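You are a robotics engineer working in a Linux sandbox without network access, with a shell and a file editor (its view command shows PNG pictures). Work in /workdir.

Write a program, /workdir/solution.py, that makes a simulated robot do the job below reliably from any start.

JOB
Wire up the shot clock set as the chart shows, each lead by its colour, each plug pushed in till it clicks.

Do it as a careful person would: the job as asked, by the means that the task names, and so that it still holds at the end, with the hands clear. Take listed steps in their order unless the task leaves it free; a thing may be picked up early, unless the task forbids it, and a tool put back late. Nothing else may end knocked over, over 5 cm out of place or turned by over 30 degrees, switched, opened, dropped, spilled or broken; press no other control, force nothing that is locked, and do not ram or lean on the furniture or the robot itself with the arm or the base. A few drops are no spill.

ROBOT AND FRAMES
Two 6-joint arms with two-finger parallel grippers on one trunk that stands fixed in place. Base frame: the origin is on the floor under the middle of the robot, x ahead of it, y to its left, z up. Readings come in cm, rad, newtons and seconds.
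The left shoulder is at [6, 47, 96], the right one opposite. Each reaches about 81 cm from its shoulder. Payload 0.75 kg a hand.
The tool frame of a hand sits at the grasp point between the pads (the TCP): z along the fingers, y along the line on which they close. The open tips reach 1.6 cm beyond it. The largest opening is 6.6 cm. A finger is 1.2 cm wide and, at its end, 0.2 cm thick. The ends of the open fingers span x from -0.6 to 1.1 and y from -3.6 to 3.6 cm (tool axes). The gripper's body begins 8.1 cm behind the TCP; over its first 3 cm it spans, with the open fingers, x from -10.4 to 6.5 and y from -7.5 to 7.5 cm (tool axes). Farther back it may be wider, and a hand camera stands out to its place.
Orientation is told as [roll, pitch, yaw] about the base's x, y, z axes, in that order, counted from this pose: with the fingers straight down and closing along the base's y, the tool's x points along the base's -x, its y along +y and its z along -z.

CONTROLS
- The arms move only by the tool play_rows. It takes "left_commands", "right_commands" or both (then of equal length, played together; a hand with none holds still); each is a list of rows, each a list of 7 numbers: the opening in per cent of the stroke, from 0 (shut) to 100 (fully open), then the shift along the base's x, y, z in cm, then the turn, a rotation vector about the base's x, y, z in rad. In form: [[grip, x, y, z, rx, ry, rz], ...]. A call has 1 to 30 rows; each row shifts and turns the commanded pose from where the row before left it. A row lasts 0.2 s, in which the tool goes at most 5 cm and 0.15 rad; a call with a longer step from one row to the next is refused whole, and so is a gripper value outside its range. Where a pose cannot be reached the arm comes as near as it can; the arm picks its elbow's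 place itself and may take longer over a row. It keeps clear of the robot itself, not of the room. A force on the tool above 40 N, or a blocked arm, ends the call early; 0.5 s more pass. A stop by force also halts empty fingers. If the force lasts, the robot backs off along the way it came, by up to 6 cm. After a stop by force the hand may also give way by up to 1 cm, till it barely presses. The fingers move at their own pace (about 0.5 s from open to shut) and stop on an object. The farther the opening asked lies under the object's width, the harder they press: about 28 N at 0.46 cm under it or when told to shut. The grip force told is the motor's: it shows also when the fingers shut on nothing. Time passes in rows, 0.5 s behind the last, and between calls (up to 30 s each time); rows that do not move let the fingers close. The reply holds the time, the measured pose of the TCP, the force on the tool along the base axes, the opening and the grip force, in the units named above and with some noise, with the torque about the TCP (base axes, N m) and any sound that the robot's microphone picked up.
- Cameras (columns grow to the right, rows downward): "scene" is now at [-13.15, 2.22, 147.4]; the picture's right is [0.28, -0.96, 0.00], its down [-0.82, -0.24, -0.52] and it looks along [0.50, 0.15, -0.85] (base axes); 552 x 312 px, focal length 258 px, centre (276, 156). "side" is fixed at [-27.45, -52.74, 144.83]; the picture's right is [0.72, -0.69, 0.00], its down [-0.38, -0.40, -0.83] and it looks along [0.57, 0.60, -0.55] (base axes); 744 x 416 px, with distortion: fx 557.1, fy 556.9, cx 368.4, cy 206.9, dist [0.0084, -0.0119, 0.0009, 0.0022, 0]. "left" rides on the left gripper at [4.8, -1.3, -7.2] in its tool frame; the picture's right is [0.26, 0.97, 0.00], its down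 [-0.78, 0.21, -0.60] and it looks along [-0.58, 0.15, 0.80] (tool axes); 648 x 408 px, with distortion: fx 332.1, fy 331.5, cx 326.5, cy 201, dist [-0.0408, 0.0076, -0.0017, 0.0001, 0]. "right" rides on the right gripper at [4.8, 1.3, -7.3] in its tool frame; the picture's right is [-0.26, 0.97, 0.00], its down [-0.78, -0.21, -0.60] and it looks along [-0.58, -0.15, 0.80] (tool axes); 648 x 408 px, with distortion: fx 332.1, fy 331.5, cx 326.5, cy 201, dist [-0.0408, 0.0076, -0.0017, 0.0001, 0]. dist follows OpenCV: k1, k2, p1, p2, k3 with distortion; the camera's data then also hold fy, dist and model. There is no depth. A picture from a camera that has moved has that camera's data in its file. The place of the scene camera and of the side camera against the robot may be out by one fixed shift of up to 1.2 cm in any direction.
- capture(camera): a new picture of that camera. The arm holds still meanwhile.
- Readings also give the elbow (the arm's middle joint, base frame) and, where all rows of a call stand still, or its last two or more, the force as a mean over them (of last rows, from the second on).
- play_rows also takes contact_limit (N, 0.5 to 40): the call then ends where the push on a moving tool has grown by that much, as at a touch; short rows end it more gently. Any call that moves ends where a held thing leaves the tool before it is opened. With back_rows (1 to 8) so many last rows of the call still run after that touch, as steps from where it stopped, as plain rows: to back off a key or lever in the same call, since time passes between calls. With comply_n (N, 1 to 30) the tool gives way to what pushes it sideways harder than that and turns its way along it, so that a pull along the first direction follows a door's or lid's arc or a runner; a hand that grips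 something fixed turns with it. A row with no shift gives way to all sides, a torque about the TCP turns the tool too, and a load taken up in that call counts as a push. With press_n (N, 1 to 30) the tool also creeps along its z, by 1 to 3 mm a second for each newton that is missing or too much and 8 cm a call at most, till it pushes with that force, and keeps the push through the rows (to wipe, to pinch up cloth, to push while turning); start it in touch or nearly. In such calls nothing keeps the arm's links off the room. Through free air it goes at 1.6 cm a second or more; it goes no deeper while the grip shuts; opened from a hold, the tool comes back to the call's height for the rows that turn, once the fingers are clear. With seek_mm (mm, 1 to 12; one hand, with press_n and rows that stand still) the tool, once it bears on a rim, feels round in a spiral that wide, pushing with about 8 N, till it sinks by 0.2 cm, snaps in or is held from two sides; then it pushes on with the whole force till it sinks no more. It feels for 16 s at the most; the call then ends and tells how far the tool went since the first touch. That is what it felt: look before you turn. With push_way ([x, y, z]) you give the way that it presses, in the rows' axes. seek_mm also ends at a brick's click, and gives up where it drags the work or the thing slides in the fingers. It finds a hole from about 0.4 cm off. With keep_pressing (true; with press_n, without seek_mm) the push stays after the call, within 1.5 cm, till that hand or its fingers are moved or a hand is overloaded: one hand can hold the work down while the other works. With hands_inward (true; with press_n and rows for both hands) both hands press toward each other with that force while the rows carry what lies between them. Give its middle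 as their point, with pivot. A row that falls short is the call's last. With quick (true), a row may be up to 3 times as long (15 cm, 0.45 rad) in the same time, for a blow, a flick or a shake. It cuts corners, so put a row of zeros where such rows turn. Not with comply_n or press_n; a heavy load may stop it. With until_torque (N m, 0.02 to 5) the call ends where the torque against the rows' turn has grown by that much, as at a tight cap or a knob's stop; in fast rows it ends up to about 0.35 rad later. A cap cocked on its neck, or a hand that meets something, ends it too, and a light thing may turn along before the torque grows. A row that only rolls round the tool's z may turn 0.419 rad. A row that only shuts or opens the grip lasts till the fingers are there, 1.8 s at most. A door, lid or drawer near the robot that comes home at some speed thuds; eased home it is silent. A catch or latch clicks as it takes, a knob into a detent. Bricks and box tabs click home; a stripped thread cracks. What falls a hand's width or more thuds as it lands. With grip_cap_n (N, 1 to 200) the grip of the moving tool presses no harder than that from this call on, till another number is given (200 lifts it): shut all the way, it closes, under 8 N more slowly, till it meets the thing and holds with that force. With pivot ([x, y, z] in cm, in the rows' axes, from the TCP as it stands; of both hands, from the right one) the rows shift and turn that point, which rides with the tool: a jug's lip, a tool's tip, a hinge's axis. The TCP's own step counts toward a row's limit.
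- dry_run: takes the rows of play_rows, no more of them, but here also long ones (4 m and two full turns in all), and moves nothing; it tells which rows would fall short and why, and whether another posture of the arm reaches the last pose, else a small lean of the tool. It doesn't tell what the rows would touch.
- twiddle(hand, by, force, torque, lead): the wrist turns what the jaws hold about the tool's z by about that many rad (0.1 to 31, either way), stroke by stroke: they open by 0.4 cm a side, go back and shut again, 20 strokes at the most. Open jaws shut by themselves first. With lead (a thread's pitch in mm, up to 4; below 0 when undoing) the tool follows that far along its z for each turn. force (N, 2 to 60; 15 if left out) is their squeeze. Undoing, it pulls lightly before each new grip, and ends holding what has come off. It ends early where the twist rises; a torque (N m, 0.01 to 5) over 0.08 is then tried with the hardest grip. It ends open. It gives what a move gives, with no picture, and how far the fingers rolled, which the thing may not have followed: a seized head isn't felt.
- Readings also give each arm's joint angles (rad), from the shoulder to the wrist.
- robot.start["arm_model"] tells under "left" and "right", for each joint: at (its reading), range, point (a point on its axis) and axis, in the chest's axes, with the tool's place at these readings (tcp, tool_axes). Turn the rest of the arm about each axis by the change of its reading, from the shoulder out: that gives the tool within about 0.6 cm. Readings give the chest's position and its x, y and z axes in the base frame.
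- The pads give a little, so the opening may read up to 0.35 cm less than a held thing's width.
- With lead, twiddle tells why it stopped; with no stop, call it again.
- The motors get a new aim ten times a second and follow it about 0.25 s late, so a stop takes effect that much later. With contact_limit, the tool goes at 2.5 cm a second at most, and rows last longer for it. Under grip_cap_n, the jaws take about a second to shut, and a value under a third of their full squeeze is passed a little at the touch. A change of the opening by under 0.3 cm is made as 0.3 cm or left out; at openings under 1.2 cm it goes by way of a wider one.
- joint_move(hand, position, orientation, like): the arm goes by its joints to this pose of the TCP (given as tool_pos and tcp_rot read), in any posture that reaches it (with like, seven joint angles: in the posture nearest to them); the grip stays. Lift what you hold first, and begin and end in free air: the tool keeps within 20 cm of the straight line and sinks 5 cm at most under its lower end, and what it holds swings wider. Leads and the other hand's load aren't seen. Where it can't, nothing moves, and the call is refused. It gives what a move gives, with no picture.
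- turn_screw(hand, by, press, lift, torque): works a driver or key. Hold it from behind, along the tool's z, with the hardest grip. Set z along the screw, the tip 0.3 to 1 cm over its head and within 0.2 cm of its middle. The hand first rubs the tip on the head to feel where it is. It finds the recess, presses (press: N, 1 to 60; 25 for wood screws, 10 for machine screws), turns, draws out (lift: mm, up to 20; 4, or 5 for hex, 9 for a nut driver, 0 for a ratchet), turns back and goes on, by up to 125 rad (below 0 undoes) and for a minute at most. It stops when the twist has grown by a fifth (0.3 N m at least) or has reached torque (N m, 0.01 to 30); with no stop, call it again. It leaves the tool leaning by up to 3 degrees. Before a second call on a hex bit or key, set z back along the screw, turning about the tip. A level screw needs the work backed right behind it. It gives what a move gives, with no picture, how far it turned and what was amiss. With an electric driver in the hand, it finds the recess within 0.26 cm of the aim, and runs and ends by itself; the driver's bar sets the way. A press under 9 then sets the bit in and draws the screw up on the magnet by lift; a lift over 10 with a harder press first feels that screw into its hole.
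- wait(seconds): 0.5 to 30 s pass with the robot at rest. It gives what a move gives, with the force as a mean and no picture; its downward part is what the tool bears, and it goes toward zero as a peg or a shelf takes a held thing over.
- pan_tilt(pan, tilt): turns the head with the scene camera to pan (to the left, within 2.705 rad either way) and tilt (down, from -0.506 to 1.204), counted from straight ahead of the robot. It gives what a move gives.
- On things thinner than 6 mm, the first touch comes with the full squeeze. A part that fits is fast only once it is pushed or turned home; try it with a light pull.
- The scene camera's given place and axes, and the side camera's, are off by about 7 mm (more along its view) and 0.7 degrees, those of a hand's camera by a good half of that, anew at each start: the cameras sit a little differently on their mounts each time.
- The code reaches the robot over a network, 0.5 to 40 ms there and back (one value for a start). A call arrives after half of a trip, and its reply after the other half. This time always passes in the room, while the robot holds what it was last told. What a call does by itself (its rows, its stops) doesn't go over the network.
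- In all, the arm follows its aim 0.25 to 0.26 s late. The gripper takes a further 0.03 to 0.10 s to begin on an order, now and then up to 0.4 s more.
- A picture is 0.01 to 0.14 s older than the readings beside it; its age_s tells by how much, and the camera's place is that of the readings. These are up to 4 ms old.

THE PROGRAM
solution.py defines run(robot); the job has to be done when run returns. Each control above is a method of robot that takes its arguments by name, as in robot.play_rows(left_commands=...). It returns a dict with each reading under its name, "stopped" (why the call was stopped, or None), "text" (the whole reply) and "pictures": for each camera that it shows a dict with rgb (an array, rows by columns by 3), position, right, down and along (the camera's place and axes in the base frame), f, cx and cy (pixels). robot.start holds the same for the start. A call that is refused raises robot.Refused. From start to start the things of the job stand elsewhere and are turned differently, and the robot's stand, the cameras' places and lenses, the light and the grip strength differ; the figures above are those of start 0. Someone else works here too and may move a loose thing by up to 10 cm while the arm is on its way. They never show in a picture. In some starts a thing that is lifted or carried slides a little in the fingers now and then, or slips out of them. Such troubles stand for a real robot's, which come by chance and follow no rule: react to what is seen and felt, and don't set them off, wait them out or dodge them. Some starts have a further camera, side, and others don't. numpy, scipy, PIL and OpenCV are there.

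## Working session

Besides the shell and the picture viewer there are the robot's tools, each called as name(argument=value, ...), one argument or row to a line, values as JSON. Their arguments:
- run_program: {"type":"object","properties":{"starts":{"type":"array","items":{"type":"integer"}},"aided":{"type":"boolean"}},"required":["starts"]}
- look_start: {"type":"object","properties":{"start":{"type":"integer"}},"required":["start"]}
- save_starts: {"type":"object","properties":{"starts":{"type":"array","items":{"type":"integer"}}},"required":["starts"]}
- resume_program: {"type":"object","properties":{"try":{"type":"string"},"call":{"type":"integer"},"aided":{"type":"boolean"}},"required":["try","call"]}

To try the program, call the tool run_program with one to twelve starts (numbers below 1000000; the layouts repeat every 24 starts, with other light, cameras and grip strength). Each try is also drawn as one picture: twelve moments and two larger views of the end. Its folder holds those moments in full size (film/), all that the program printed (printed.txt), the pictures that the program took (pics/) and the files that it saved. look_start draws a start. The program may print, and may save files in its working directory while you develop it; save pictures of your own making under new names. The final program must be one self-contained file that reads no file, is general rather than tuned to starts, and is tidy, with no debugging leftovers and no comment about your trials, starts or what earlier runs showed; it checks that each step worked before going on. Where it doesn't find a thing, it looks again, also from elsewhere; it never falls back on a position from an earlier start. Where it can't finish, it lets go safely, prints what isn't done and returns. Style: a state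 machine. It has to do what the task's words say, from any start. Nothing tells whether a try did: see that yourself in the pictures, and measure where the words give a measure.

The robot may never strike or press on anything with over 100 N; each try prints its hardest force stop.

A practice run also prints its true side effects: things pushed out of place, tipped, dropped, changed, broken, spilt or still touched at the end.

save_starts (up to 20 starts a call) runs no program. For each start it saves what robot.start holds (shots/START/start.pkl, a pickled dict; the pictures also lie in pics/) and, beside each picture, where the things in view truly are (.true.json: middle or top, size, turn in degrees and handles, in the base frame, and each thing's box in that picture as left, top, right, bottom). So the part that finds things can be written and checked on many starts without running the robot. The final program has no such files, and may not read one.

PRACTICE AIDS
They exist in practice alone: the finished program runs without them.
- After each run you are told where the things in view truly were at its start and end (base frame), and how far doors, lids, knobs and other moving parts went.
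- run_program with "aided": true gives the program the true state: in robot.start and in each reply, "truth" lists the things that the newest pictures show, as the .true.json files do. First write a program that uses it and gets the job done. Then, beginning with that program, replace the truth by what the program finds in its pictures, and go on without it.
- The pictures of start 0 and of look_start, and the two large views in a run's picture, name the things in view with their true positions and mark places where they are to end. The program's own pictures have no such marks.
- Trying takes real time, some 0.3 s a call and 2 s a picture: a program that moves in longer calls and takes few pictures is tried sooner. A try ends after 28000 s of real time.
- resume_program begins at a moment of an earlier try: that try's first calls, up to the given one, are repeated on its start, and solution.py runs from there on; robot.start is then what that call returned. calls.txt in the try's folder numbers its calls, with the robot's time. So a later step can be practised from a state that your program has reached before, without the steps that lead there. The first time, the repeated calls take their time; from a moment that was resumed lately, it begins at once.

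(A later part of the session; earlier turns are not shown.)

```bash
cd /workdir && cat src/50_arm.py dev/debug.py dev/exp8.py dev/build.sh
```

```text
# ---------------------------------------------------------------------------- the arms

class Chain:
    """The kinematics of one arm."""

    def __init__(self, model, chest):
        moving = [i for i, axis in enumerate(model["axis"]) if np.any(axis)]
        self.moving = moving
        self.zero = np.array(model["at"])[moving]
        self.limits = np.array(model["range"])[moving]
        self.points = np.array(model["point"])[moving] + chest
        self.axes = unit(np.array(model["axis"])[moving])
        self.tool = pose(np.add(model["tcp"], chest), Rotation.from_matrix(np.transpose(model["tool_axes"])).as_matrix())

    def jacobian(self, joints):
        """The tool's pose, and its step per rad of each joint."""
        frame, axes, points = np.eye(4), [], []
        for axis, point, angle in zip(self.axes, self.points, joints - self.zero):
            axes.append(frame[:3, :3] @ axis)
            points.append(apply(frame, point))
            rotation = turn(axis * angle)
            frame = frame @ pose(point - rotation @ point, rotation)
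        tool = frame @ self.tool
        return tool, np.vstack([np.cross(axes, tool[:3, 3] - np.array(points)).T, np.transpose(axes)])

    def forward(self, joints):
        return self.jacobian(joints)[0]

    def solve(self, goal, joints):
        """The joints near the given ones that bring the tool to the goal, and whether they do."""
        weights = np.repeat([1.0, 20.0], 3)
        for _ in range(30):
            tool, jacobian = self.jacobian(joints)
            miss = difference(goal, tool) * weights
            if np.abs(miss).max() < 0.002:
                return joints, True
            jacobian = jacobian * weights[:, None]
            step = np.linalg.solve(jacobian.T @ jacobian + 0.02 * np.eye(6), jacobian.T @ miss)
            joints = joints + step * min(1.0, 0.4 / np.abs(step).max())
        return joints, False


class Arm:
    """One arm. Its goals and its pose are true ones: the joints' offsets and friction are allowed for."""

    STROKE = 6.6
    FRICTION = np.radians([0.1, 0.55, 0.45, 0.15, 0.15, 0.15])  # how far each joint trails its aim

    def __init__(self, robot, side, survey):
        self.robot, self.side, self.survey = robot, side, survey
        self.chain = Chain(robot.start["arm_model"][side], np.array(robot.start["chest position"]))
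        self.read(robot.start)
        self.aim = self.joints.copy()   # the joints of the commanded pose
        self.wanted = self.joints.copy()  # the joints that the last move was to reach
        self.bias = np.zeros(6)         # the middle of the band in which the joints rest, from the aim
        self.grip = 100.0
        self.nominal_mount = inverse(self.chain.forward(self.joints)) @ View(robot.start["pictures"][side]).pose
        self.mount = self.nominal_mount

    def read(self, reply):
        axes = Rotation.from_euler("xyz", reply[self.side + "_tcp_rot"]).as_matrix() @ FINGERS_DOWN
        told = np.array(reply[self.side + "_joint angles"])[self.chain.moving]
        self.joints = self.chain.solve(pose(reply[self.side + "_tool_pos"], axes), told)[0]
        self.opening = reply[self.side + "_gripper_width"]
        self.force = np.array(reply[self.side + "_force"])
        self.reply = reply

    @property
    def offsets(self):
        return self.survey.offsets[self.side]

    @property
    def tool(self):
        return self.chain.forward(self.joints + self.offsets)

    def look(self):
        view = View(self.robot.capture(camera=self.side)["pictures"][self.side])
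        self.joints = view.joints = self.chain.solve(view.pose @ inverse(self.nominal_mount), self.joints)[0]
        view.pose = self.tool @ self.mount
        view.fingers = view.outline(finger_solids(self.opening), self.mount, grow=2)
        return view

    def play(self, steps, **options):
        rows = [[self.grip, *map(float, step)] for step in steps]
        self.read(self.robot.play_rows(**{self.side + "_commands": rows}, **options))
        return self.reply

    def set_opening(self, opening, **options):
        self.grip = float(np.clip(100 * opening / self.STROKE, 0, 100))
        return self.play(np.zeros((2, 6)), **options)

    def steer(self, aims, speed):
        """Moves the commanded pose in straight lines through the poses of these joints."""
        steps, here, before = [], self.chain.forward(self.aim), self.joints
        for there in map(self.chain.forward, aims):
            step = difference(there, here)
            count = int(np.ceil(max(np.linalg.norm(step[:3]) / speed, np.linalg.norm(step[3:]) / 0.13, 1e-6)))
            steps += [step / count] * count
            here = there
        steps.append(np.zeros(6))
        for first in range(0, len(steps), 30):
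            if self.play(steps[first:first + 30])["stopped"]:
                self.aim = self.joints + self.bias
                return False
        self.aim = aims[-1]
        return True

    def trace(self, goals, joints=None):
        """The joints at each goal, reached in straight lines, or None if the way is not feasible."""
        joints = self.joints + self.offsets if joints is None else joints
        here, result = self.chain.forward(joints), []
        for goal in goals:
            step = difference(goal, here)
            count = int(np.ceil(max(np.linalg.norm(step[:3]) / 3, np.linalg.norm(step[3:]) / 0.15, 1e-6)))
            for part in np.linspace(0, 1, count + 1)[1:]:
                before = joints
                joints, reached = self.chain.solve(nudged(here, step * part), joints)
                if not reached:
                    return None
            result.append((joints - self.offsets, joints - before))
            here = goal
        return result

    def move(self, *goals, speed=3.0):
        """Goes in straight lines through the goals. False if it was stopped or cannot get there."""
        way = self.trace(goals)
        if way is None:
            return False
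        aims = [joints + self.bias + np.tanh(stride / 0.004) * self.FRICTION for joints, stride in way]
        self.wanted = way[-1][0]
        if not self.steer(aims, speed):
            return False
        self.bias += 0.3 * np.clip(self.wanted - self.joints, -0.01, 0.01)
        return True

    def creep(self, goal, gain=0.7):
        """A short step that goes on from the last one and makes good what that one missed."""
        joints, reached = self.chain.solve(goal, self.joints + self.offsets)
        lag = self.aim - self.wanted + gain * (self.wanted - self.joints)
        self.wanted = joints - self.offsets
        return reached and self.steer([self.wanted + lag], 0.6)


# ---- development only
import pickle as _pk, time as _tm
np.set_printoptions(precision=2, suppress=True, linewidth=200)
_LOG = open('log.txt', 'w')
_SPY = []
def dbg(*a): print('#%d' % len(_SPY[0].calls) if _SPY else '', *a, file=_LOG, flush=True)
def _eul(p): return Rotation.from_matrix(p[:3, :3]).as_euler('xyz', degrees=True)
class _Spy:
    def __init__(s, r):
        s.r = r; s.start = r.start; s.Refused = r.Refused; s.calls = []; s.old = []
        if 'RESUME' in globals():
            s.start, old = _pk.load(open('/workdir/runs/%s/calls.pkl' % RESUME[0], 'rb')); s.old = old[:RESUME[1]]
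    def __getattr__(s, n):
        def f(**k):
            if len(s.calls) < len(s.old):
                c = s.old[len(s.calls)]; assert c[0] == n, (len(s.calls), c[0], n); s.calls.append(c); e = dict(c[2])
                if 'refused' in e: raise s.Refused(e['refused'])
                e['pictures'] = {c: {**p, 'rgb': cv2.imdecode(p['rgb'], 1)} for c, p in e['pictures'].items()}
                return e
            try: d = getattr(s.r, n)(**k)
            except s.Refused as x:
                s.calls.append((n, k, {'refused': str(x)})); dbg('REFUSED', n, x); raise
            e = dict(d)
            if 'pictures' in e: e['pictures'] = {c: {**p, 'rgb': cv2.imencode('.png', np.ascontiguousarray(p['rgb']))[1]} for c, p in e['pictures'].items()}
            s.calls.append((n, k, e))
            if d.get('heard'): dbg('HEARD', d['heard'])
            if d.get('stopped'): dbg('STOPPED', d['stopped'])
            return d
        return f
_VIEWS = {}
_look = Arm.look
def _spy_look(a):
    v = _look(a); _VIEWS[len(_SPY[0].calls)] = (v, a.mount, a.opening, a.survey.frame, a.side); return v
Arm.look = _spy_look
_run = run
def run(robot):
    spy = _Spy(robot); _SPY.append(spy)
    try: _run(spy)
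    finally:
        _pk.dump((spy.start, spy.calls), open('calls.pkl', 'wb'))
        _pk.dump({k: dict({n: x for n, x in v.__dict__.items() if n in ('pose', 'focal', 'centre', 'dist', 'size', 'joints')}, mount=m, opening=o, frame=f, side=s) for k, (v, m, o, f, s) in _VIEWS.items()}, open('views.pkl', 'wb'))

FORCES=(15,18); SPEED=4.9
RS=('arrow INPUT','possession arrow'); LS=('horn INPUT','game horn')
def run(robot):
    sv=Survey(); L=Arm(robot,'left',sv); R=Arm(robot,'right',sv)
    R.move(pose((34,-34,100),hand_axes(0,0))); L.move(pose((30,48,104),hand_axes(0,0)))
    robot.pan_tilt(pan=0.1,tilt=0.85)
    v=View(robot.capture(camera='scene')['pictures']['scene']); sv.restart(find_horn(v))
    for A,p in ((L,(32,40,94)),(R,(32,-20,94))):
        A.move(pose(p,hand_axes(0,-15))); v=A.look(); A.mount=fit_mount([v],A.opening,A.nominal_mount)
    def obs(A):
        v=A.look(); k=sv.observe(A,v,v.fingers); v.marks=k; return v
    for A,views in ((L,[(-15,29,93,0,5),(-11,12,83,15,25),(-13,6,88,-15,10),(-11,31,82,0,28)]),(R,[(-15,-16,93,0,5),(-11,-7,82,0,28),(-13,-8,88,25,10),(-11,-27,83,0,28)])):
        for x,y,z,yaw,t in views:
            g=sv.frame@pose((x,y,z),hand_axes(yaw,t)); A.move(g); obs(A)
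        A.move(pose((32,30 if A is L else -30,95),hand_axes(0,0)))
    def hid(v): return v.fingers|v.outline([apply(sv.frame,box_corners(*b)) for b in DEVICES.values()],grow=3)
    for A,colours,z0,over,sock,dev in ((R,['white'],74.7,(38,-10,94),*RS),(L,['yellow','blue'],73.7,(34,38,94),*LS)):
        A.set_opening(6.6); A.move(pose(over,hand_axes(0,-30))); v=A.look()
        P=[(c,p) for c in colours for p in find_plugs(v,c,z0,hid(v))]
        P=[(c,p) for c,p in P if abs(yaw_of(p)-90)<30 and apply(inverse(sv.frame),p[:3,3])[0]<(-10 if A is L else -5) and p[0,3]>26]
        if not P: dbg('none'); continue
        colour,p=max(P,key=lambda p:p[1][1,3]); A.set_opening(3.0)
        def grasp(p):
            ax=hand_axes(yaw_of(p),30); return pose(apply(p,[-1.9,0,0])-ax@[.305,0,1.2],ax)
        g=grasp(p); A.move(shifted(g,[0,0,14]),shifted(g,[0,0,6])); v1=A.look()
        p,q=fit_plug([(v1,v1.pose)],colour,p,LYING_SPREAD,reaches=(16,8,5,3,2,2)); g=grasp(p)
        A.move(shifted(g,[0,0,3])); A.creep(shifted(g,[0,0,2.2]),1); v2=A.look()
        p,q=fit_plug([(v1,v1.pose),(v2,v2.pose)],colour,p,LYING_SPREAD); g=grasp(p)
        for h in (1.4,.8,.35,0): A.creep(shifted(g,[0,0,h]))
        A.set_opening(0); dbg('closed',A.opening,A.reply[A.side+'_grip_force'])
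        hold=inverse(A.tool)@p; hold[1,3]=0; HS=np.array([.3,.08,.3,.4,.1,.04])
        def refit(v):
            h,q=fit_plug([(v,A.mount)],colour,hold,HS); dbg('  hold',h[:3,3],_eul(h),round(q,2)); return h
        hold=refit(A.look())
        A.move(shifted(g,[0,0,6])); hold=refit(A.look())
        def at(d,off=(0,0)):
            s=sv.socket(sock)@pose((-3-d,*off)); h=hold.copy()
            x=hold[:3,0]; y=unit(np.array([0,1,0])-x*x[1]); h[:3,:3]=np.c_[x,y,np.cross(x,y)]
            return s@inverse(h)
        def tip(): return apply(inverse(sv.socket(sock))@A.tool@hold,[3,0,0])
        A.move(shifted(at(6),[0,0,3]),at(5),at(3.5))
        for d in (2.8,2.1,1.5,1.0,.6,.35):
            A.creep(at(d),1 if d>2.5 else .7)
            if d in (2.1,1.0,.35): v=obs(A); dbg(' marks',len(v.marks)); hold=refit(v)
        K=np.array([58,265,260,70,180,60.])*100
        way=sv.frame[:3,0]; F0=A.force.copy(); lag=A.aim-A.wanted+.5*(A.wanted-A.joints); f=0
        def devpos(): return next((t['centre'][:2]+[t['yaw']] for t in A.reply['truth'] if t['name']==dev),[0,0,0])
        D0=np.array(devpos())
        def aim(d,f,up=0.0):
            q=A.chain.solve(shifted(at(-d),[0,0,up]),A.joints+A.offsets)[0]; J=A.chain.jacobian(q)[1]
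            return q-A.offsets+lag+J[:3].T@way*f/K
        def rep(t):
            dbg(' push',sock,t,tip(),(A.force-F0).round(0),devpos()-D0,A.reply.get('heard') or ''); return A.reply.get('heard')
        for k in range(8):
            d=tip()[0]
            if d>.4: break
            A.steer([aim(min(d+.4,.7) if k<2 else d+.15,(0,1.5,4,6,8,8,8,8)[k],.04)],.6); rep('dock')
        else: dbg('no dock')
        for F in FORCES:
            A.steer([aim(tip()[0],F),aim(3.05,F)],SPEED)
            if rep(F): break
            A.steer([aim(tip()[0],0)],5); rep('relax')
        refit(A.look())
        A.steer([A.joints+A.bias],3); A.set_opening(3.0); obs(A); A.move(shifted(A.tool,[-3,0,4])); obs(A)
        A.move(shifted(A.tool,[-8,0,8]))
        A.move(pose((32,30 if A is L else -30,95),hand_axes(0,0)))
#!/bin/sh
cd /workdir; cat src/[1-8]*.py "$@" > solution.py; python3 -m py_compile solution.py
```

```bash
cd /workdir && ls runs && cat dev/exp10a.py | tail -25; cat dev/exp10b.py; cat dev/exp9b.py; cat dev/replay.py dev/show.py dev/truth.py; ls runs/019*; cat shots/1/pics/*scene*.true.json | head -150
```

```text
003_start3
004_start1
004_start10
004_start16
004_start3
004_start7
005_start29
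005_start3
005_start32
005_start37
006_start3
007_start3
008_start3
009_start3
010_start3
011_start3
012_start3
013_start3
014_start1
014_start3
014_start5
014_start7
014_start9
015_start1
015_start5
015_start7
015_start9
016_start1
017_start1
017_start9
018_start1
019_start1
        A.move(shifted(at(6),[0,0,3]),at(5),at(3.5))
        for d in (2.8,2.1,1.5,1.0,.6,.35):
            A.creep(at(d),1 if d>2.5 else .7)
            if d in (2.1,1.0,.35): v=obs(A); dbg(' marks',len(v.marks)); hold=refit(v)
        K=np.array([58,265,260,70,180,60.])*100
        way=sv.frame[:3,0]; F0=A.force.copy(); lag=A.aim-A.wanted+.5*(A.wanted-A.joints); f=0
        def devpos(): return next((t['centre'][:2]+[t['yaw']] for t in A.reply['truth'] if t['name']==dev),[0,0,0])
        D0=np.array(devpos())
        def aim(d,f,up=0.0,fd=0,pitch=0):
            m=sv.socket(sock)@pose((d/2,0,0)); q=A.chain.solve(shifted(m@pose((0,0,0),heading(0,pitch))@inverse(m)@at(-d),[0,0,up]),A.joints+A.offsets)[0]; J=A.chain.jacobian(q)[1]
            return q-A.offsets+lag+J[:3].T@(way*f-[0,0,fd])/K
        def rep(t):
            dbg(' push',sock,t,tip(),_eul(inverse(sv.socket(sock))@A.tool@hold)[1:].round(1),(A.force-F0).round(0),devpos()-D0,A.reply.get('heard') or ''); return A.reply.get('heard')
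        for k in range(8):
            d=tip()[0]
            if d>.4: break
            A.steer([aim(min(d+.4,.7) if k<2 else d+.15,(0,1.5,4,6,8,8,8,8)[k],.04)],.6); rep('dock')
        else: dbg('no dock')
        if A is R:
            A.steer([aim(tip()[0],15),aim(3.05,15)],4.9); rep(15)
        else: return trial(**locals())
        refit(A.look())
        A.steer([A.joints+A.bias],3); A.set_opening(3.0); obs(A); A.move(shifted(A.tool,[-3,0,4])); obs(A)
        A.move(shifted(A.tool,[-8,0,8]))
        A.move(pose((32,30 if A is L else -30,95),hand_axes(0,0)))

def trial(A,aim,tip,rep,refit,**kw):
    d=tip()[0]
    A.steer([aim(d,3),aim(1.3,3)],1); rep('in'); refit(A.look())
    for f,fd in ((2,4),(3,6),(4,6),(6,6),(8,6),(10,6),(12,6),(13,6),(14,6),(15,6),(16,6),(17,6),(18,6),(19,6),(20,6),(21,6)):
        A.steer([aim(tip()[0]+.1,f,0,fd,1.0)],5)
        if rep((f,fd)): break
        if f in (6,13): refit(A.look())
        if tip()[0]>4: break
    refit(A.look())

RESUME=('015_start1',95)
def trial(A,aim,tip,rep,refit,hold,way,**kw):
    d=tip()[0]; fk=A.chain.forward
    a0=fk(A.aim); a1=fk(aim(d,13)); a2=fk(aim(d+7.5,13)); a3=fk(aim(d+2,0))
    rows=[[0,*difference(a1,a0)],[0,*difference(a2,a1)],[45,*difference(a3,a2)],[45,0,0,0,0,0,0]]
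    A.read(A.robot.play_rows(left_commands=[[float(x) for x in r] for r in rows],quick=True)); rep('quick')
    A.look(); dbg(' push',[(t['name'],t['centre'],t['tilt']) for t in A.reply['truth'] if t['centre'][2]>76 and t['name'] in('blue plug','game horn')])
import pickle,sys,importlib.util,numpy as np,cv2,os
sys.path.insert(0,'/workdir')
np.set_printoptions(precision=2,suppress=True,linewidth=220)
def load(path,cut=True):
    src=open(path).read()
    if cut and '# ---- development only' in src: src=src[:src.index('# ---- development only')]+'\ndef dbg(*a): pass\n'
    import types; m=types.ModuleType('sol'+str(abs(hash(path)))); sys.modules[m.__name__]=m; exec(compile(src,path,'exec'),m.__dict__); return m
class Fake:
    class Refused(Exception): pass
    def __init__(s,d): s.start,s.calls=pickle.load(open(d+'/calls.pkl','rb')); s.i=0
    def __getattr__(s,n):
        def f(**k):
            m,kk,e=s.calls[s.i]; s.i+=1; assert m==n,(s.i,m,n)
            e=dict(e)
            if 'pictures' in e: e['pictures']={c:{**p,'rgb':cv2.imdecode(p['rgb'],1)} for c,p in e['pictures'].items()}
            return e
        return f
def overlay(S,view,camera,img=None,sc=4,col=(0,255,0)):
    c=S.contour(view,camera); allp=np.vstack([v[1] for v in c.values()]+[view.project([[0,0,0]],camera)])
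    mid=((allp.min(0)+allp.max(0))/2).round().astype(int); h=max(45,int(np.ptp(allp,axis=0).max()/2+12)); sc=360/(2*h)
    M=np.array([[-sc,0,180+sc*mid[0]],[0,-sc,180+sc*mid[1]]])
    im=cv2.warpAffine(view.rgb[...,::-1].astype(np.uint8),M,(360,360),flags=cv2.INTER_CUBIC)
    for p in allp[:-1]: cv2.circle(im,tuple((16*(M@[*p,1])).round().astype(int)),12,col,-1,cv2.LINE_AA,4)
    return im
def sheet(ims,cols,out='/workdir/dev/a.png'):
    ims=list(ims)
    while len(ims)%cols: ims.append(ims[0]*0)
    cv2.imwrite(out,np.vstack([np.hstack(ims[j:j+cols]) for j in range(0,len(ims),cols)]))
def views(S,d):
    st,calls=pickle.load(open(d+'/calls.pkl','rb')); V={}
    for k,m in pickle.load(open(d+'/views.pkl','rb')).items():
        v=S.View.__new__(S.View); v.__dict__.update(m); v.rgb=cv2.imdecode(calls[k-1][2]['pictures'][m['side']]['rgb'],1).astype(np.float32)
        v.fingers=v.outline(S.finger_solids(v.opening),v.mount,grow=2); V[k]=v
    return V
import sys,pickle,cv2,numpy as np
# usage: show.py rundir cols scale [x0,y0,x1,y1] call numbers or ranges a-b (all captures in it)
d,cols,sc=sys.argv[1],int(sys.argv[2]),float(sys.argv[3]); a=sys.argv[4:]; box=None
if ',' in a[0]: box=list(map(int,a.pop(0).split(',')))
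st,calls=pickle.load(open(d+'/calls.pkl','rb')); ims=[]
for t in a:
    lo,hi=(map(int,t.split('-')) if '-' in t else (int(t),int(t)))
    for k in range(lo,min(hi,len(calls))+1):
        if calls[k-1][0]!='capture': continue
        for c,p in calls[k-1][2]['pictures'].items():
            im=cv2.imdecode(p['rgb'],1)[...,::-1]
            if c in('left','right'): im=im[::-1,::-1]
            im=cv2.resize(np.ascontiguousarray(im),(648,408))
            if box: im=im[box[1]:box[3],box[0]:box[2]]
            im=cv2.resize(im,None,fx=sc,fy=sc,interpolation=cv2.INTER_CUBIC if sc>1 else cv2.INTER_AREA)
            cv2.putText(im,'%d %s'%(k,c),(5,15),0,0.5,(0,255,255),1); ims.append(im)
while len(ims)%cols: ims.append(ims[0]*0)
cv2.imwrite('/workdir/dev/a.png',np.vstack([np.hstack(ims[j:j+cols]) for j in range(0,len(ims),cols)]))
import sys,pickle
st,calls=pickle.load(open(sys.argv[1]+'/calls.pkl','rb')); last={}
for i,(n,k,r) in enumerate([('start',{},st)]+calls):
    T=r.get('truth') or []
    out=[]
    for t in T:
        if 'lead' in t['name']: continue
        key=(tuple(t['centre']),t.get('tilt'),t.get('yaw') if 'plug' not in t['name'] else 0)
        if key not in last.setdefault(t['name'],[])[-2:] : out.append('%s %s y%s t%s'%(t['name'],t['centre'],t.get('yaw'),t.get('tilt'))); last[t['name']].append(key)
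    if out: print(i,'; '.join(out))
calls.pkl
calls.txt
film
film.png
log.txt
pics
printed.txt
solution.py
views.pkl
{"time_s": 0.0, "things": [{"name": "blue lead", "centre": [34.8, 27.3, 73.4], "corners": [[28.3, 17.7, 73.6], [31.7, 16.0, 73.2], [41.9, 39.1, 73.7], [38.2, 40.5, 73.7]], "top_z": 73.9, "box": [156, 164, 222, 193]}, {"name": "blue plug", "centre": [39.4, 43.6, 73.7], "size": [1.4, 1.4, 7.0], "yaw": -48.0, "tilt": 90, "foot_top_z": [73.0, 74.4], "box": [140, 168, 156, 174]}, {"name": "blue plug", "centre": [43.1, 42.1, 73.7], "size": [1.4, 1.4, 7.0], "yaw": -115.0, "tilt": 90, "foot_top_z": [73.0, 74.4], "box": [146, 160, 162, 165]}, {"name": "red lead", "centre": [36.9, 17.4, 73.5], "corners": [[32.1, 29.8, 73.7], [37.6, 5.9, 73.3], [41.7, 7.1, 73.2], [35.7, 31.2, 74.1]], "top_z": 74.1, "box": [180, 158, 249, 185]}, {"name": "red plug", "centre": [31.1, 33.0, 73.7], "size": [1.4, 1.4, 7.0], "yaw": -167.0, "tilt": 90, "foot_top_z": [73.0, 74.4], "box": [163, 184, 183, 192]}, {"name": "red plug", "centre": [34.8, 34.4, 74.2], "size": [1.4, 1.4, 7.0], "yaw": 129.0, "tilt": 91, "foot_top_z": [73.4, 75.0], "box": [160, 175, 180, 182]}, {"name": "yellow lead", "centre": [41.0, 16.2, 73.5], "corners": [[37.9, 5.2, 73.7], [42.2, 4.8, 73.2], [44.3, 29.5, 73.7], [40.3, 29.7, 73.7]], "top_z": 73.7, "box": [186, 154, 253, 172]}, {"name": "yellow plug", "centre": [40.5, 33.0, 73.7], "size": [1.4, 1.4, 7.0], "yaw": 83.0, "tilt": 91, "foot_top_z": [73.0, 74.5], "box": [168, 164, 186, 168]}, {"name": "yellow plug", "centre": [44.5, 32.8, 73.7], "size": [1.4, 1.4, 7.0], "yaw": 101.0, "tilt": 90, "foot_top_z": [73.0, 74.4], "box": [171, 156, 188, 160]}, {"name": "white lead", "centre": [36.9, -24.3, 74.3], "corners": [[31.9, -13.4, 75.1], [35.8, -33.7, 74.3], [40.5, -33.1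, 74.3], [38.8, -12.4, 74.8]], "top_z": 75.1, "box": [295, 152, 351, 175]}, {"name": "white plug", "centre": [38.3, -9.1, 74.8], "size": [1.4, 1.4, 7.0], "yaw": 8.0, "tilt": 90, "foot_top_z": [74.0, 75.5], "box": [278, 158, 295, 164]}, {"name": "hand switch", "centre": [31.4, -10.1, 75.3], "size": [7.0, 3.2, 2.6], "yaw": -82.0, "tilt": 0, "foot_top_z": [74.0, 76.6], "box": [281, 170, 302, 182]}, {"name": "game horn", "centre": [57.1, 32.3, 79.8], "size": [11.0, 9.0, 11.5], "yaw": -92.0, "tilt": 0, "foot_top_z": [74.0, 85.5], "box": [159, 106, 198, 142]}, {"name": "shot clock", "centre": [56.5, 16.4, 80.8], "size": [16.0, 9.0, 13.5], "yaw": -92.0, "tilt": 0, "foot_top_z": [74.0, 87.5], "box": [194, 101, 241, 140]}, {"name": "game console", "centre": [55.8, -7.1, 77.3], "size": [25.0, 9.5, 6.5], "yaw": -92.0, "tilt": 0, "foot_top_z": [74.0, 80.5], "box": [247, 112, 309, 139]}, {"name": "hand switch board", "centre": [36.5, -21.5, 73.5], "size": [36.0, 15.0, 1.0], "yaw": -82.0, "tilt": 0, "foot_top_z": [73.0, 74.0], "box": [269, 144, 370, 191]}]}
```

View /workdir/start0/pics/000_side.png

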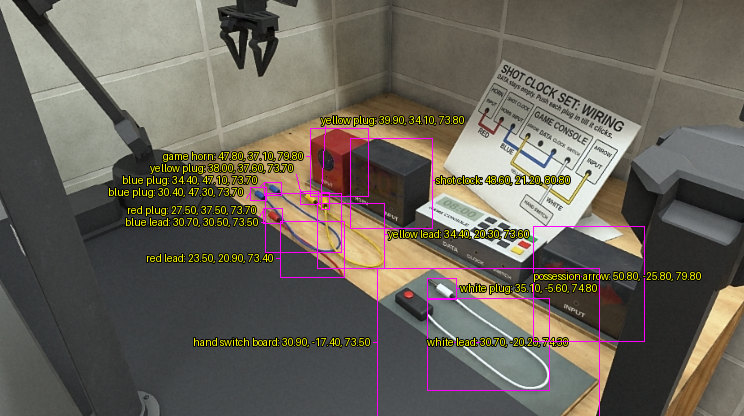

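View /workdir/start0/pics/000_scene.png

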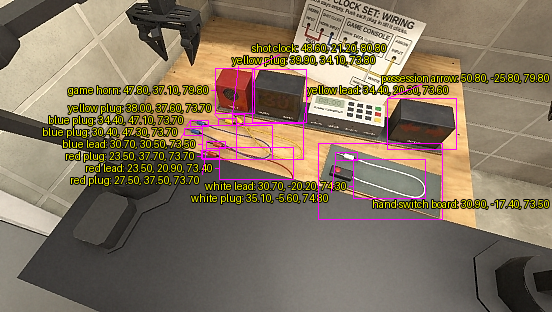

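```bash
cd /workdir && for r in 010_start3 011_start3 012_start3 013_start3 016_start1 017_start1 018_start1; do echo "=== $r"; sed -n '/^RESUME/,/^# ---- dev/p' runs/$r/solution.py | head -22 | cut -c1-220; grep -E "push|HEARD|STOP" runs/$r/log.txt | tail -22 | cut -c1-170; done
```

```text
=== 010_start3
=== 011_start3
RESUME=('009_start3',156)
def trial(A,sv,sock,at,tip,lag,K,way,F0,hold,refit,**kw):
    def rep(t):
        r=A.reply; P=[t for t in r['truth'] if t['name']=='red plug' and t['centre'][2]>76]; D=[t for t in r['truth'] if t['name']=='shot clock']
        dbg(t,tip(),_eul(inverse(sv.socket(sock))@A.tool@hold),A.force-F0,r['left_torque'],[(p['centre'],p['tilt']) for p in P],[(p['centre'][:2],p['yaw']) for p in D],r.get('heard',''))
        return r.get('heard')
    def aim(f,ang):
        mouth=sv.socket(sock); goal=mouth@pose((0,0,0),heading(*ang))@inverse(mouth)@at(-tip()[0]-.15)
        q=A.chain.solve(goal,A.joints+A.offsets)[0]; J=A.chain.jacobian(q)[1]
        return q-A.offsets+lag+J[:3].T@way*f/K
    A.look()
    for f in (6,8):
      for ang in [(0,0,0),(2,0,0),(4,0,0),(0,0,0),(-2,0,0),(-4,0,0),(0,0,0),(0,2,0),(0,4,0),(0,0,0),(0,-2,0),(0,-4,0),(0,0,0),(0,0,10),(0,0,-10),(0,0,10),(0,0,0)]:
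        A.steer([aim(f,ang)],.6)
        if rep((f,ang)): return
    A.look()


# ---- development only
#94  push 32 f 8 [ 6.78 -0.39 -0.02] [-0.91 -0.41  0.87] [-12.2  -3.5   2.3] 
#95  push 33 f 6 [ 6.97 -0.4  -0.05] [-0.99 -0.17 -0.1 ] [-20.2 -12.4   4.7] 
#96  push 34 f 6 [ 7.01 -0.4  -0.07] [-0.77 -0.09 -0.23] [-19.8 -12.1   4.4] 
#97  push 35 f 8 [ 7.12 -0.42 -0.07] [-0.61  0.   -0.32] [-14.2  -5.3   3.9] 
#99  push 36 f 8 [ 7.8  -0.41 -0.08] [-2.89 -0.07 -0.47] [-7.2 -0.4 -1.4] 
#100  push 37 f 6 [ 7.91 -0.37 -0.09] [-4.34  0.14 -0.21] [-18.6 -10.7   3.6] 
#101  push 38 f 6 [ 7.94 -0.37 -0.1 ] [-4.46  0.28 -0.25] [-13.3  -6.2   2.5] 
#102  push 39 f 8 [ 8.3  -0.33 -0.07] [-4.12 -0.2   0.25] [-2.2  6.8 -0.8] 
#140  push 0 f 0 [-0.15 -0.02 -0.02] [ 3.71 -0.09  0.04] [-0.1 -0.2 -0.4] 
#141  push 1 f 0 [ 0.13  0.01 -0.  ] [ 3.73 -0.05  0.05] [ 0.3  0.9 -0.3] 
#142  push 2 f 0 [ 0.31 -0.07  0.04] [ 3.54 -0.04  0.12] [-1.6  0.7 -0.4] 
#143  push 3 f 0 [ 0.32 -0.05  0.02] [ 3.54 -0.05  0.23] [-4.4  1.4  3.4] 
#145  push 4 f 2 [0.64 0.04 0.05] [ 3.76 -0.15 -0.49] [ 0.2  0.2 -0.9] 
#146  push 5 f 0 [ 0.83  0.05 -0.  ] [ 3.47  0.15 -0.  ] [-1.4 -0.4  0.3] 
#147  push 6 f 0 [ 1.04  0.04 -0.01] [3.38 0.29 0.07] [ 0.3 -0.6 -1.2] 
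#148  push 7 f 0 [ 1.13  0.02 -0.01] [3.39 0.11 0.01] [-2.5  0.8  3.2] 
#150  push 8 f 2 [1.18 0.05 0.04] [2.53 0.01 0.15] [-5.4  1.8  2.4] 
#151  push 9 f 2 [1.21 0.05 0.02] [2.53 0.14 0.27] [-6.9  2.2  4.1] 
#152  push 10 f 4 [ 1.35  0.06 -0.02] [ 2.24 -0.12  0.14] [-7.1 -1.6  5.1] 
#153  push 11 f 4 [ 1.38  0.06 -0.03] [ 2.24 -0.12  0.14] [-10.6   2.3   5. ] 
#155  push 12 f 6 [1.79 0.05 0.02] [ 3.04 -0.11 -0.27] [-4.  -0.6 -0.8] 
#156  push 13 f 4 [1.96 0.05 0.01] [ 3.   -0.24 -0.12] [-7.6  1.5  2.7] 
=== 012_start3
RESUME=('009_start3',156)
def trial(A,sv,sock,at,tip,lag,K,way,F0,hold,refit,**kw):
    def rep(t):
        r=A.reply; P=[t for t in r['truth'] if t['name']=='red plug' and t['centre'][2]>76]; D=[t for t in r['truth'] if t['name']=='shot clock']
        dbg(t,tip(),_eul(inverse(sv.socket(sock))@A.tool@hold),A.force-F0,r['left_torque'],[(p['centre'],p['tilt']) for p in P],[(p['centre'][:2],p['yaw']) for p in D],r.get('heard',''))
        return r.get('heard')
    def aim(f,fd):
        goal=at(-tip()[0]-.15)
        q=A.chain.solve(goal,A.joints+A.offsets)[0]; J=A.chain.jacobian(q)[1]
        return q-A.offsets+lag+J[:3].T@(way*f-[0,0,fd])/K
    A.look()
    for f,fd in [(4,4),(4,8),(4,12),(6,12),(8,12),(10,12),(12,12),(14,12),(16,12),(18,12),(20,12),(22,12),(22,12),(22,12)]:
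        A.steer([aim(f,fd)],.6)
        if rep((f,fd)): break
        if tip()[0]>4.5: break
    A.look()


# ---- development only
#94  push 32 f 8 [ 6.78 -0.39 -0.02] [-0.91 -0.41  0.87] [-12.2  -3.5   2.3] 
#95  push 33 f 6 [ 6.97 -0.4  -0.05] [-0.99 -0.17 -0.1 ] [-20.2 -12.4   4.7] 
#96  push 34 f 6 [ 7.01 -0.4  -0.07] [-0.77 -0.09 -0.23] [-19.8 -12.1   4.4] 
#97  push 35 f 8 [ 7.12 -0.42 -0.07] [-0.61  0.   -0.32] [-14.2  -5.3   3.9] 
#99  push 36 f 8 [ 7.8  -0.41 -0.08] [-2.89 -0.07 -0.47] [-7.2 -0.4 -1.4] 
#100  push 37 f 6 [ 7.91 -0.37 -0.09] [-4.34  0.14 -0.21] [-18.6 -10.7   3.6] 
#101  push 38 f 6 [ 7.94 -0.37 -0.1 ] [-4.46  0.28 -0.25] [-13.3  -6.2   2.5] 
#102  push 39 f 8 [ 8.3  -0.33 -0.07] [-4.12 -0.2   0.25] [-2.2  6.8 -0.8] 
#140  push 0 f 0 [-0.15 -0.02 -0.02] [ 3.71 -0.09  0.04] [-0.1 -0.2 -0.4] 
#141  push 1 f 0 [ 0.13  0.01 -0.  ] [ 3.73 -0.05  0.05] [ 0.3  0.9 -0.3] 
#142  push 2 f 0 [ 0.31 -0.07  0.04] [ 3.54 -0.04  0.12] [-1.6  0.7 -0.4] 
#143  push 3 f 0 [ 0.32 -0.05  0.02] [ 3.54 -0.05  0.23] [-4.4  1.4  3.4] 
#145  push 4 f 2 [0.64 0.04 0.05] [ 3.76 -0.15 -0.49] [ 0.2  0.2 -0.9] 
#146  push 5 f 0 [ 0.83  0.05 -0.  ] [ 3.47  0.15 -0.  ] [-1.4 -0.4  0.3] 
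#147  push 6 f 0 [ 1.04  0.04 -0.01] [3.38 0.29 0.07] [ 0.3 -0.6 -1.2] 
#148  push 7 f 0 [ 1.13  0.02 -0.01] [3.39 0.11 0.01] [-2.5  0.8  3.2] 
#150  push 8 f 2 [1.18 0.05 0.04] [2.53 0.01 0.15] [-5.4  1.8  2.4] 
#151  push 9 f 2 [1.21 0.05 0.02] [2.53 0.14 0.27] [-6.9  2.2  4.1] 
#152  push 10 f 4 [ 1.35  0.06 -0.02] [ 2.24 -0.12  0.14] [-7.1 -1.6  5.1] 
#153  push 11 f 4 [ 1.38  0.06 -0.03] [ 2.24 -0.12  0.14] [-10.6   2.3   5. ] 
#155  push 12 f 6 [1.79 0.05 0.02] [ 3.04 -0.11 -0.27] [-4.  -0.6 -0.8] 
#156  push 13 f 4 [1.96 0.05 0.01] [ 3.   -0.24 -0.12] [-7.6  1.5  2.7] 
=== 013_start3
RESUME=('009_start3',156)
def trial(A,sv,sock,at,tip,lag,K,way,F0,hold,refit,**kw):
    def rep(t):
        r=A.reply; P=[t for t in r['truth'] if t['name']=='red plug' and t['centre'][2]>76]; D=[t for t in r['truth'] if t['name']=='shot clock']
        dbg(t,tip(),_eul(inverse(sv.socket(sock))@A.tool@hold),A.force-F0,A.opening,r['left_grip_force'],[(p['centre'],p['tilt']) for p in P],[(p['centre'][:2],p['yaw']) for p in D],r.get('heard',''))
        return r.get('heard')
    def aim(d,f):
        q=A.chain.solve(at(-d),A.joints+A.offsets)[0]; J=A.chain.jacobian(q)[1]
        return q-A.offsets+lag+J[:3].T@(way*f)/K
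    A.look()
    for cap in (4,6,8,10,13,16):
        A.steer([aim(tip()[0]-.3,-3)],.6); A.set_opening(2.2); rep('open')
        A.steer([aim(.3,0)],.6); A.steer([aim(1.2,0)],.6); rep('back')
        A.set_opening(0,grip_cap_n=cap); A.play(np.zeros((4,6))); rep(('shut',cap)); f=0
        for k in range(12):
            t0=tip()[0]; A.steer([aim(t0+.3,f)],.6)
            if rep((cap,f)): A.look(); return
            if tip()[0]>2.7: break
            if tip()[0]-t0<.15: f+=3
        A.look()


#94  push 32 f 8 [ 6.78 -0.39 -0.02] [-0.91 -0.41  0.87] [-12.2  -3.5   2.3] 
#95  push 33 f 6 [ 6.97 -0.4  -0.05] [-0.99 -0.17 -0.1 ] [-20.2 -12.4   4.7] 
#96  push 34 f 6 [ 7.01 -0.4  -0.07] [-0.77 -0.09 -0.23] [-19.8 -12.1   4.4] 
#97  push 35 f 8 [ 7.12 -0.42 -0.07] [-0.61  0.   -0.32] [-14.2  -5.3   3.9] 
#99  push 36 f 8 [ 7.8  -0.41 -0.08] [-2.89 -0.07 -0.47] [-7.2 -0.4 -1.4] 
#100  push 37 f 6 [ 7.91 -0.37 -0.09] [-4.34  0.14 -0.21] [-18.6 -10.7   3.6] 
#101  push 38 f 6 [ 7.94 -0.37 -0.1 ] [-4.46  0.28 -0.25] [-13.3  -6.2   2.5] 
#102  push 39 f 8 [ 8.3  -0.33 -0.07] [-4.12 -0.2   0.25] [-2.2  6.8 -0.8] 
#140  push 0 f 0 [-0.15 -0.02 -0.02] [ 3.71 -0.09  0.04] [-0.1 -0.2 -0.4] 
#141  push 1 f 0 [ 0.13  0.01 -0.  ] [ 3.73 -0.05  0.05] [ 0.3  0.9 -0.3] 
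#142  push 2 f 0 [ 0.31 -0.07  0.04] [ 3.54 -0.04  0.12] [-1.6  0.7 -0.4] 
#143  push 3 f 0 [ 0.32 -0.05  0.02] [ 3.54 -0.05  0.23] [-4.4  1.4  3.4] 
#145  push 4 f 2 [0.64 0.04 0.05] [ 3.76 -0.15 -0.49] [ 0.2  0.2 -0.9] 
#146  push 5 f 0 [ 0.83  0.05 -0.  ] [ 3.47  0.15 -0.  ] [-1.4 -0.4  0.3] 
#147  push 6 f 0 [ 1.04  0.04 -0.01] [3.38 0.29 0.07] [ 0.3 -0.6 -1.2] 
#148  push 7 f 0 [ 1.13  0.02 -0.01] [3.39 0.11 0.01] [-2.5  0.8  3.2] 
#150  push 8 f 2 [1.18 0.05 0.04] [2.53 0.01 0.15] [-5.4  1.8  2.4] 
#151  push 9 f 2 [1.21 0.05 0.02] [2.53 0.14 0.27] [-6.9  2.2  4.1] 
#152  push 10 f 4 [ 1.35  0.06 -0.02] [ 2.24 -0.12  0.14] [-7.1 -1.6  5.1] 
#153  push 11 f 4 [ 1.38  0.06 -0.03] [ 2.24 -0.12  0.14] [-10.6   2.3   5. ] 
#155  push 12 f 6 [1.79 0.05 0.02] [ 3.04 -0.11 -0.27] [-4.  -0.6 -0.8] 
#156  push 13 f 4 [1.96 0.05 0.01] [ 3.   -0.24 -0.12] [-7.6  1.5  2.7] 
=== 016_start1
RESUME=('015_start1',95)
def trial(A,aim,tip,rep,refit,**kw):
    d=tip()[0]
    A.steer([aim(d,15),aim(d+4.3,15)],4.99); rep('fast')
    A.steer([aim(tip()[0],0)],5); rep('relax'); refit(A.look())


# ---- development only
#54  push arrow INPUT dock [-0.06  0.01 -0.01] [2. 1. 1.] [0. 0. 0.] 
#55  push arrow INPUT dock [ 0.15  0.01 -0.01] [-7. -1.  4.] [0. 0. 0.] 
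#56  push arrow INPUT dock [ 0.37 -0.04  0.11] [-1.  1. -0.] [0. 0. 0.] 
#57  push arrow INPUT dock [ 0.8  -0.06  0.15] [-2.  3.  0.] [0. 0. 0.] 
#58  push arrow INPUT 15 [ 3.09 -0.11  0.05] [-21.  -1.   6.] [ 0.1 -0.1  0. ] snap
#94  push horn INPUT dock [-0.02  0.    0.05] [-1. -2.  1.] [0. 0. 0.] 
#95  push horn INPUT dock [ 0.48 -0.01  0.08] [-2. -2.  1.] [0. 0. 0.] 
#96  push horn INPUT fast [5.38 0.5  0.37] [-9. -1. -1.] [ 3.1  0.3 -2. ] 
#97  push horn INPUT relax [ 5.3   0.51 -0.  ] [-8.  3.  5.] [ 3.   0.3 -2. ] 
=== 017_start1
#54  push horn INPUT dock [-0.07 -0.08  0.02] [ 0.1 -0.3] [ 0. -1.  0.] [0. 0. 0.] 
#55  push horn INPUT dock [ 0.44 -0.02  0.12] [ 0.2 -0.3] [-0. -2.  0.] [0. 0. 0.] 
#56  push horn INPUT in [ 1.32 -0.01  0.03] [0.3 0.2] [-4. -1.  5.] [0. 0. 0.] 
#58  push horn INPUT (2, 4) [ 1.39 -0.02 -0.08] [ 1.3 -0.1] [-4.  1.  4.] [0. 0. 0.] 
#59  push horn INPUT (3, 6) [ 1.41 -0.01 -0.13] [ 1.3 -0.1] [-2. -1.  8.] [0. 0. 0.] 
#60  push horn INPUT (4, 6) [ 1.41 -0.01 -0.14] [ 1.4 -0.2] [-6. -0.  6.] [0. 0. 0.] 
#61  push horn INPUT (6, 6) [ 1.43 -0.   -0.15] [ 1.4 -0.2] [-5. -0.  5.] [0. 0. 0.] 
#63  push horn INPUT (8, 6) [ 1.45 -0.   -0.17] [ 1.6 -0.2] [-8.  1.  6.] [0. 0. 0.] 
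#64  push horn INPUT (10, 6) [ 1.51 -0.01 -0.2 ] [ 1.5 -0.1] [-7. -2.  4.] [0. 0. 0.] 
#65  push horn INPUT (12, 6) [ 1.73 -0.01 -0.19] [ 1.4 -0.1] [-3. -3.  2.] [0.1 0.  0. ] 
#66  push horn INPUT (13, 6) [ 1.89  0.01 -0.18] [ 1.4 -0.2] [-9. -1.  1.] [0.1 0.  0. ] 
#68  push horn INPUT (14, 6) [ 1.97  0.01 -0.2 ] [ 1.6 -0.2] [-15.   0.   5.] [0.1 0.  0. ] 
#69  push horn INPUT (15, 6) [ 2.07 -0.01 -0.2 ] [ 1.3 -0.1] [-11.  -3.   6.] [0.1 0.  0. ] 
#70  push horn INPUT (16, 6) [ 2.08 -0.02 -0.19] [ 1.3 -0.2] [-14.  -1.   5.] [0.1 0.  0. ] 
#71  push horn INPUT (17, 6) [ 2.1  -0.01 -0.21] [ 1.5 -0.3] [-17.  -1.   5.] [0.1 0.  0. ] 
#72  push horn INPUT (18, 6) [ 2.14 -0.02 -0.21] [ 1.6 -0.4] [-18.   0.   5.] [0.1 0.  0. ] 
#73  push horn INPUT (19, 6) [ 2.3   0.02 -0.18] [ 1.3 -0.3] [-13.  -3.   6.] [0.2 0.  0. ] 
#74  push horn INPUT (20, 6) [ 2.34  0.02 -0.2 ] [ 1.5 -0.3] [-21.   1.   5.] [0.3 0.  0. ] 
#75  push horn INPUT (21, 6) [ 2.54  0.03 -0.19] [ 1.5 -0.5] [-17.  -2.   2.] [ 0.5  0.1 -1. ] 
=== 018_start1
RESUME=('015_start1',95)
def trial(A,aim,tip,rep,refit,hold,**kw):
    d=tip()[0]; h0=hold[0,3]
    A.set_opening(0,grip_cap_n=6)
    A.steer([aim(d,4),aim(1.85,4)],.5); rep(('in',A.reply['left_grip_force'])); refit(A.look()); d=1.85
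    for cap in (7,8,9,10,11,12,13,14):
        A.set_opening(0,grip_cap_n=cap)
        for k in range(4):
            d=tip()[0]; h=hold if k==0 and cap==7 else h
            A.steer([aim(d,1.25*cap),aim(d+.25,1.25*cap)],5)
            if rep((cap,A.reply['left_grip_force'])): refit(A.look()); return
            g=refit(A.look()); slip=np.linalg.norm(g[:3,3]-h[:3,3]); h=g; hold[:]=hold
            if slip>.1: break
        if tip()[0]>4.3: break


# ---- development only
#54  push arrow INPUT dock [-0.06  0.01 -0.01] [2. 1. 1.] [0. 0. 0.] 
#55  push arrow INPUT dock [ 0.15  0.01 -0.01] [-7. -1.  4.] [0. 0. 0.] 
#56  push arrow INPUT dock [ 0.37 -0.04  0.11] [-1.  1. -0.] [0. 0. 0.] 
#57  push arrow INPUT dock [ 0.8  -0.06  0.15] [-2.  3.  0.] [0. 0. 0.] 
#58  push arrow INPUT 15 [ 3.09 -0.11  0.05] [-21.  -1.   6.] [ 0.1 -0.1  0. ] snap
#94  push horn INPUT dock [-0.02  0.    0.05] [-1. -2.  1.] [0. 0. 0.] 
#95  push horn INPUT dock [ 0.48 -0.01  0.08] [-2. -2.  1.] [0. 0. 0.] 
#97  push horn INPUT ('in', 7.0) [ 1.48 -0.05 -0.19] [-10.  -0.   3.] [0. 0. 0.] 
#100  push horn INPUT (7, 6.5) [1.92 0.02 0.04] [-7. -2.  2.] [0. 0. 0.] 
#103  push horn INPUT (8, 7.1) [2.31 0.02 0.1 ] [-12.  -0.   1.] [0.1 0.  0. ] 
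#106  push horn INPUT (9, 8.1) [ 2.8  -0.02  0.13] [-11.   0.   3.] [0.1 0.  0. ] 
#109  push horn INPUT (10, 10.4) [ 3.11 -0.03 -0.02] [-16.   0.   2.] [0.1 0.  0. ] 
#112  push horn INPUT (11, 10.0) [3.46 0.   0.07] [-15.   1.   1.] [0.1 0.  0. ] 
#115  push horn INPUT (12, 12.2) [3.95 0.06 0.07] [-17.  -0.   2.] [ 0.5  0.1 -1. ] 
#118  push horn INPUT (13, 12.8) [5.28 0.55 0.32] [-9.  0.  0.] [ 1.8  0.3 -2. ] 
#120  push horn INPUT (13, 12.5) [6.1  0.6  0.31] [-13.   0.  -1.] [ 2.7  0.4 -2. ] 
#122  push horn INPUT (13, 12.4) [6.94 0.66 0.41] [-13.   1.   2.] [ 3.5  0.4 -2. ] 
#124  push horn INPUT (13, 12.9) [7.95 0.65 0.52] [-11.   0.   1.] [ 4.5  0.4 -2. ] 
```

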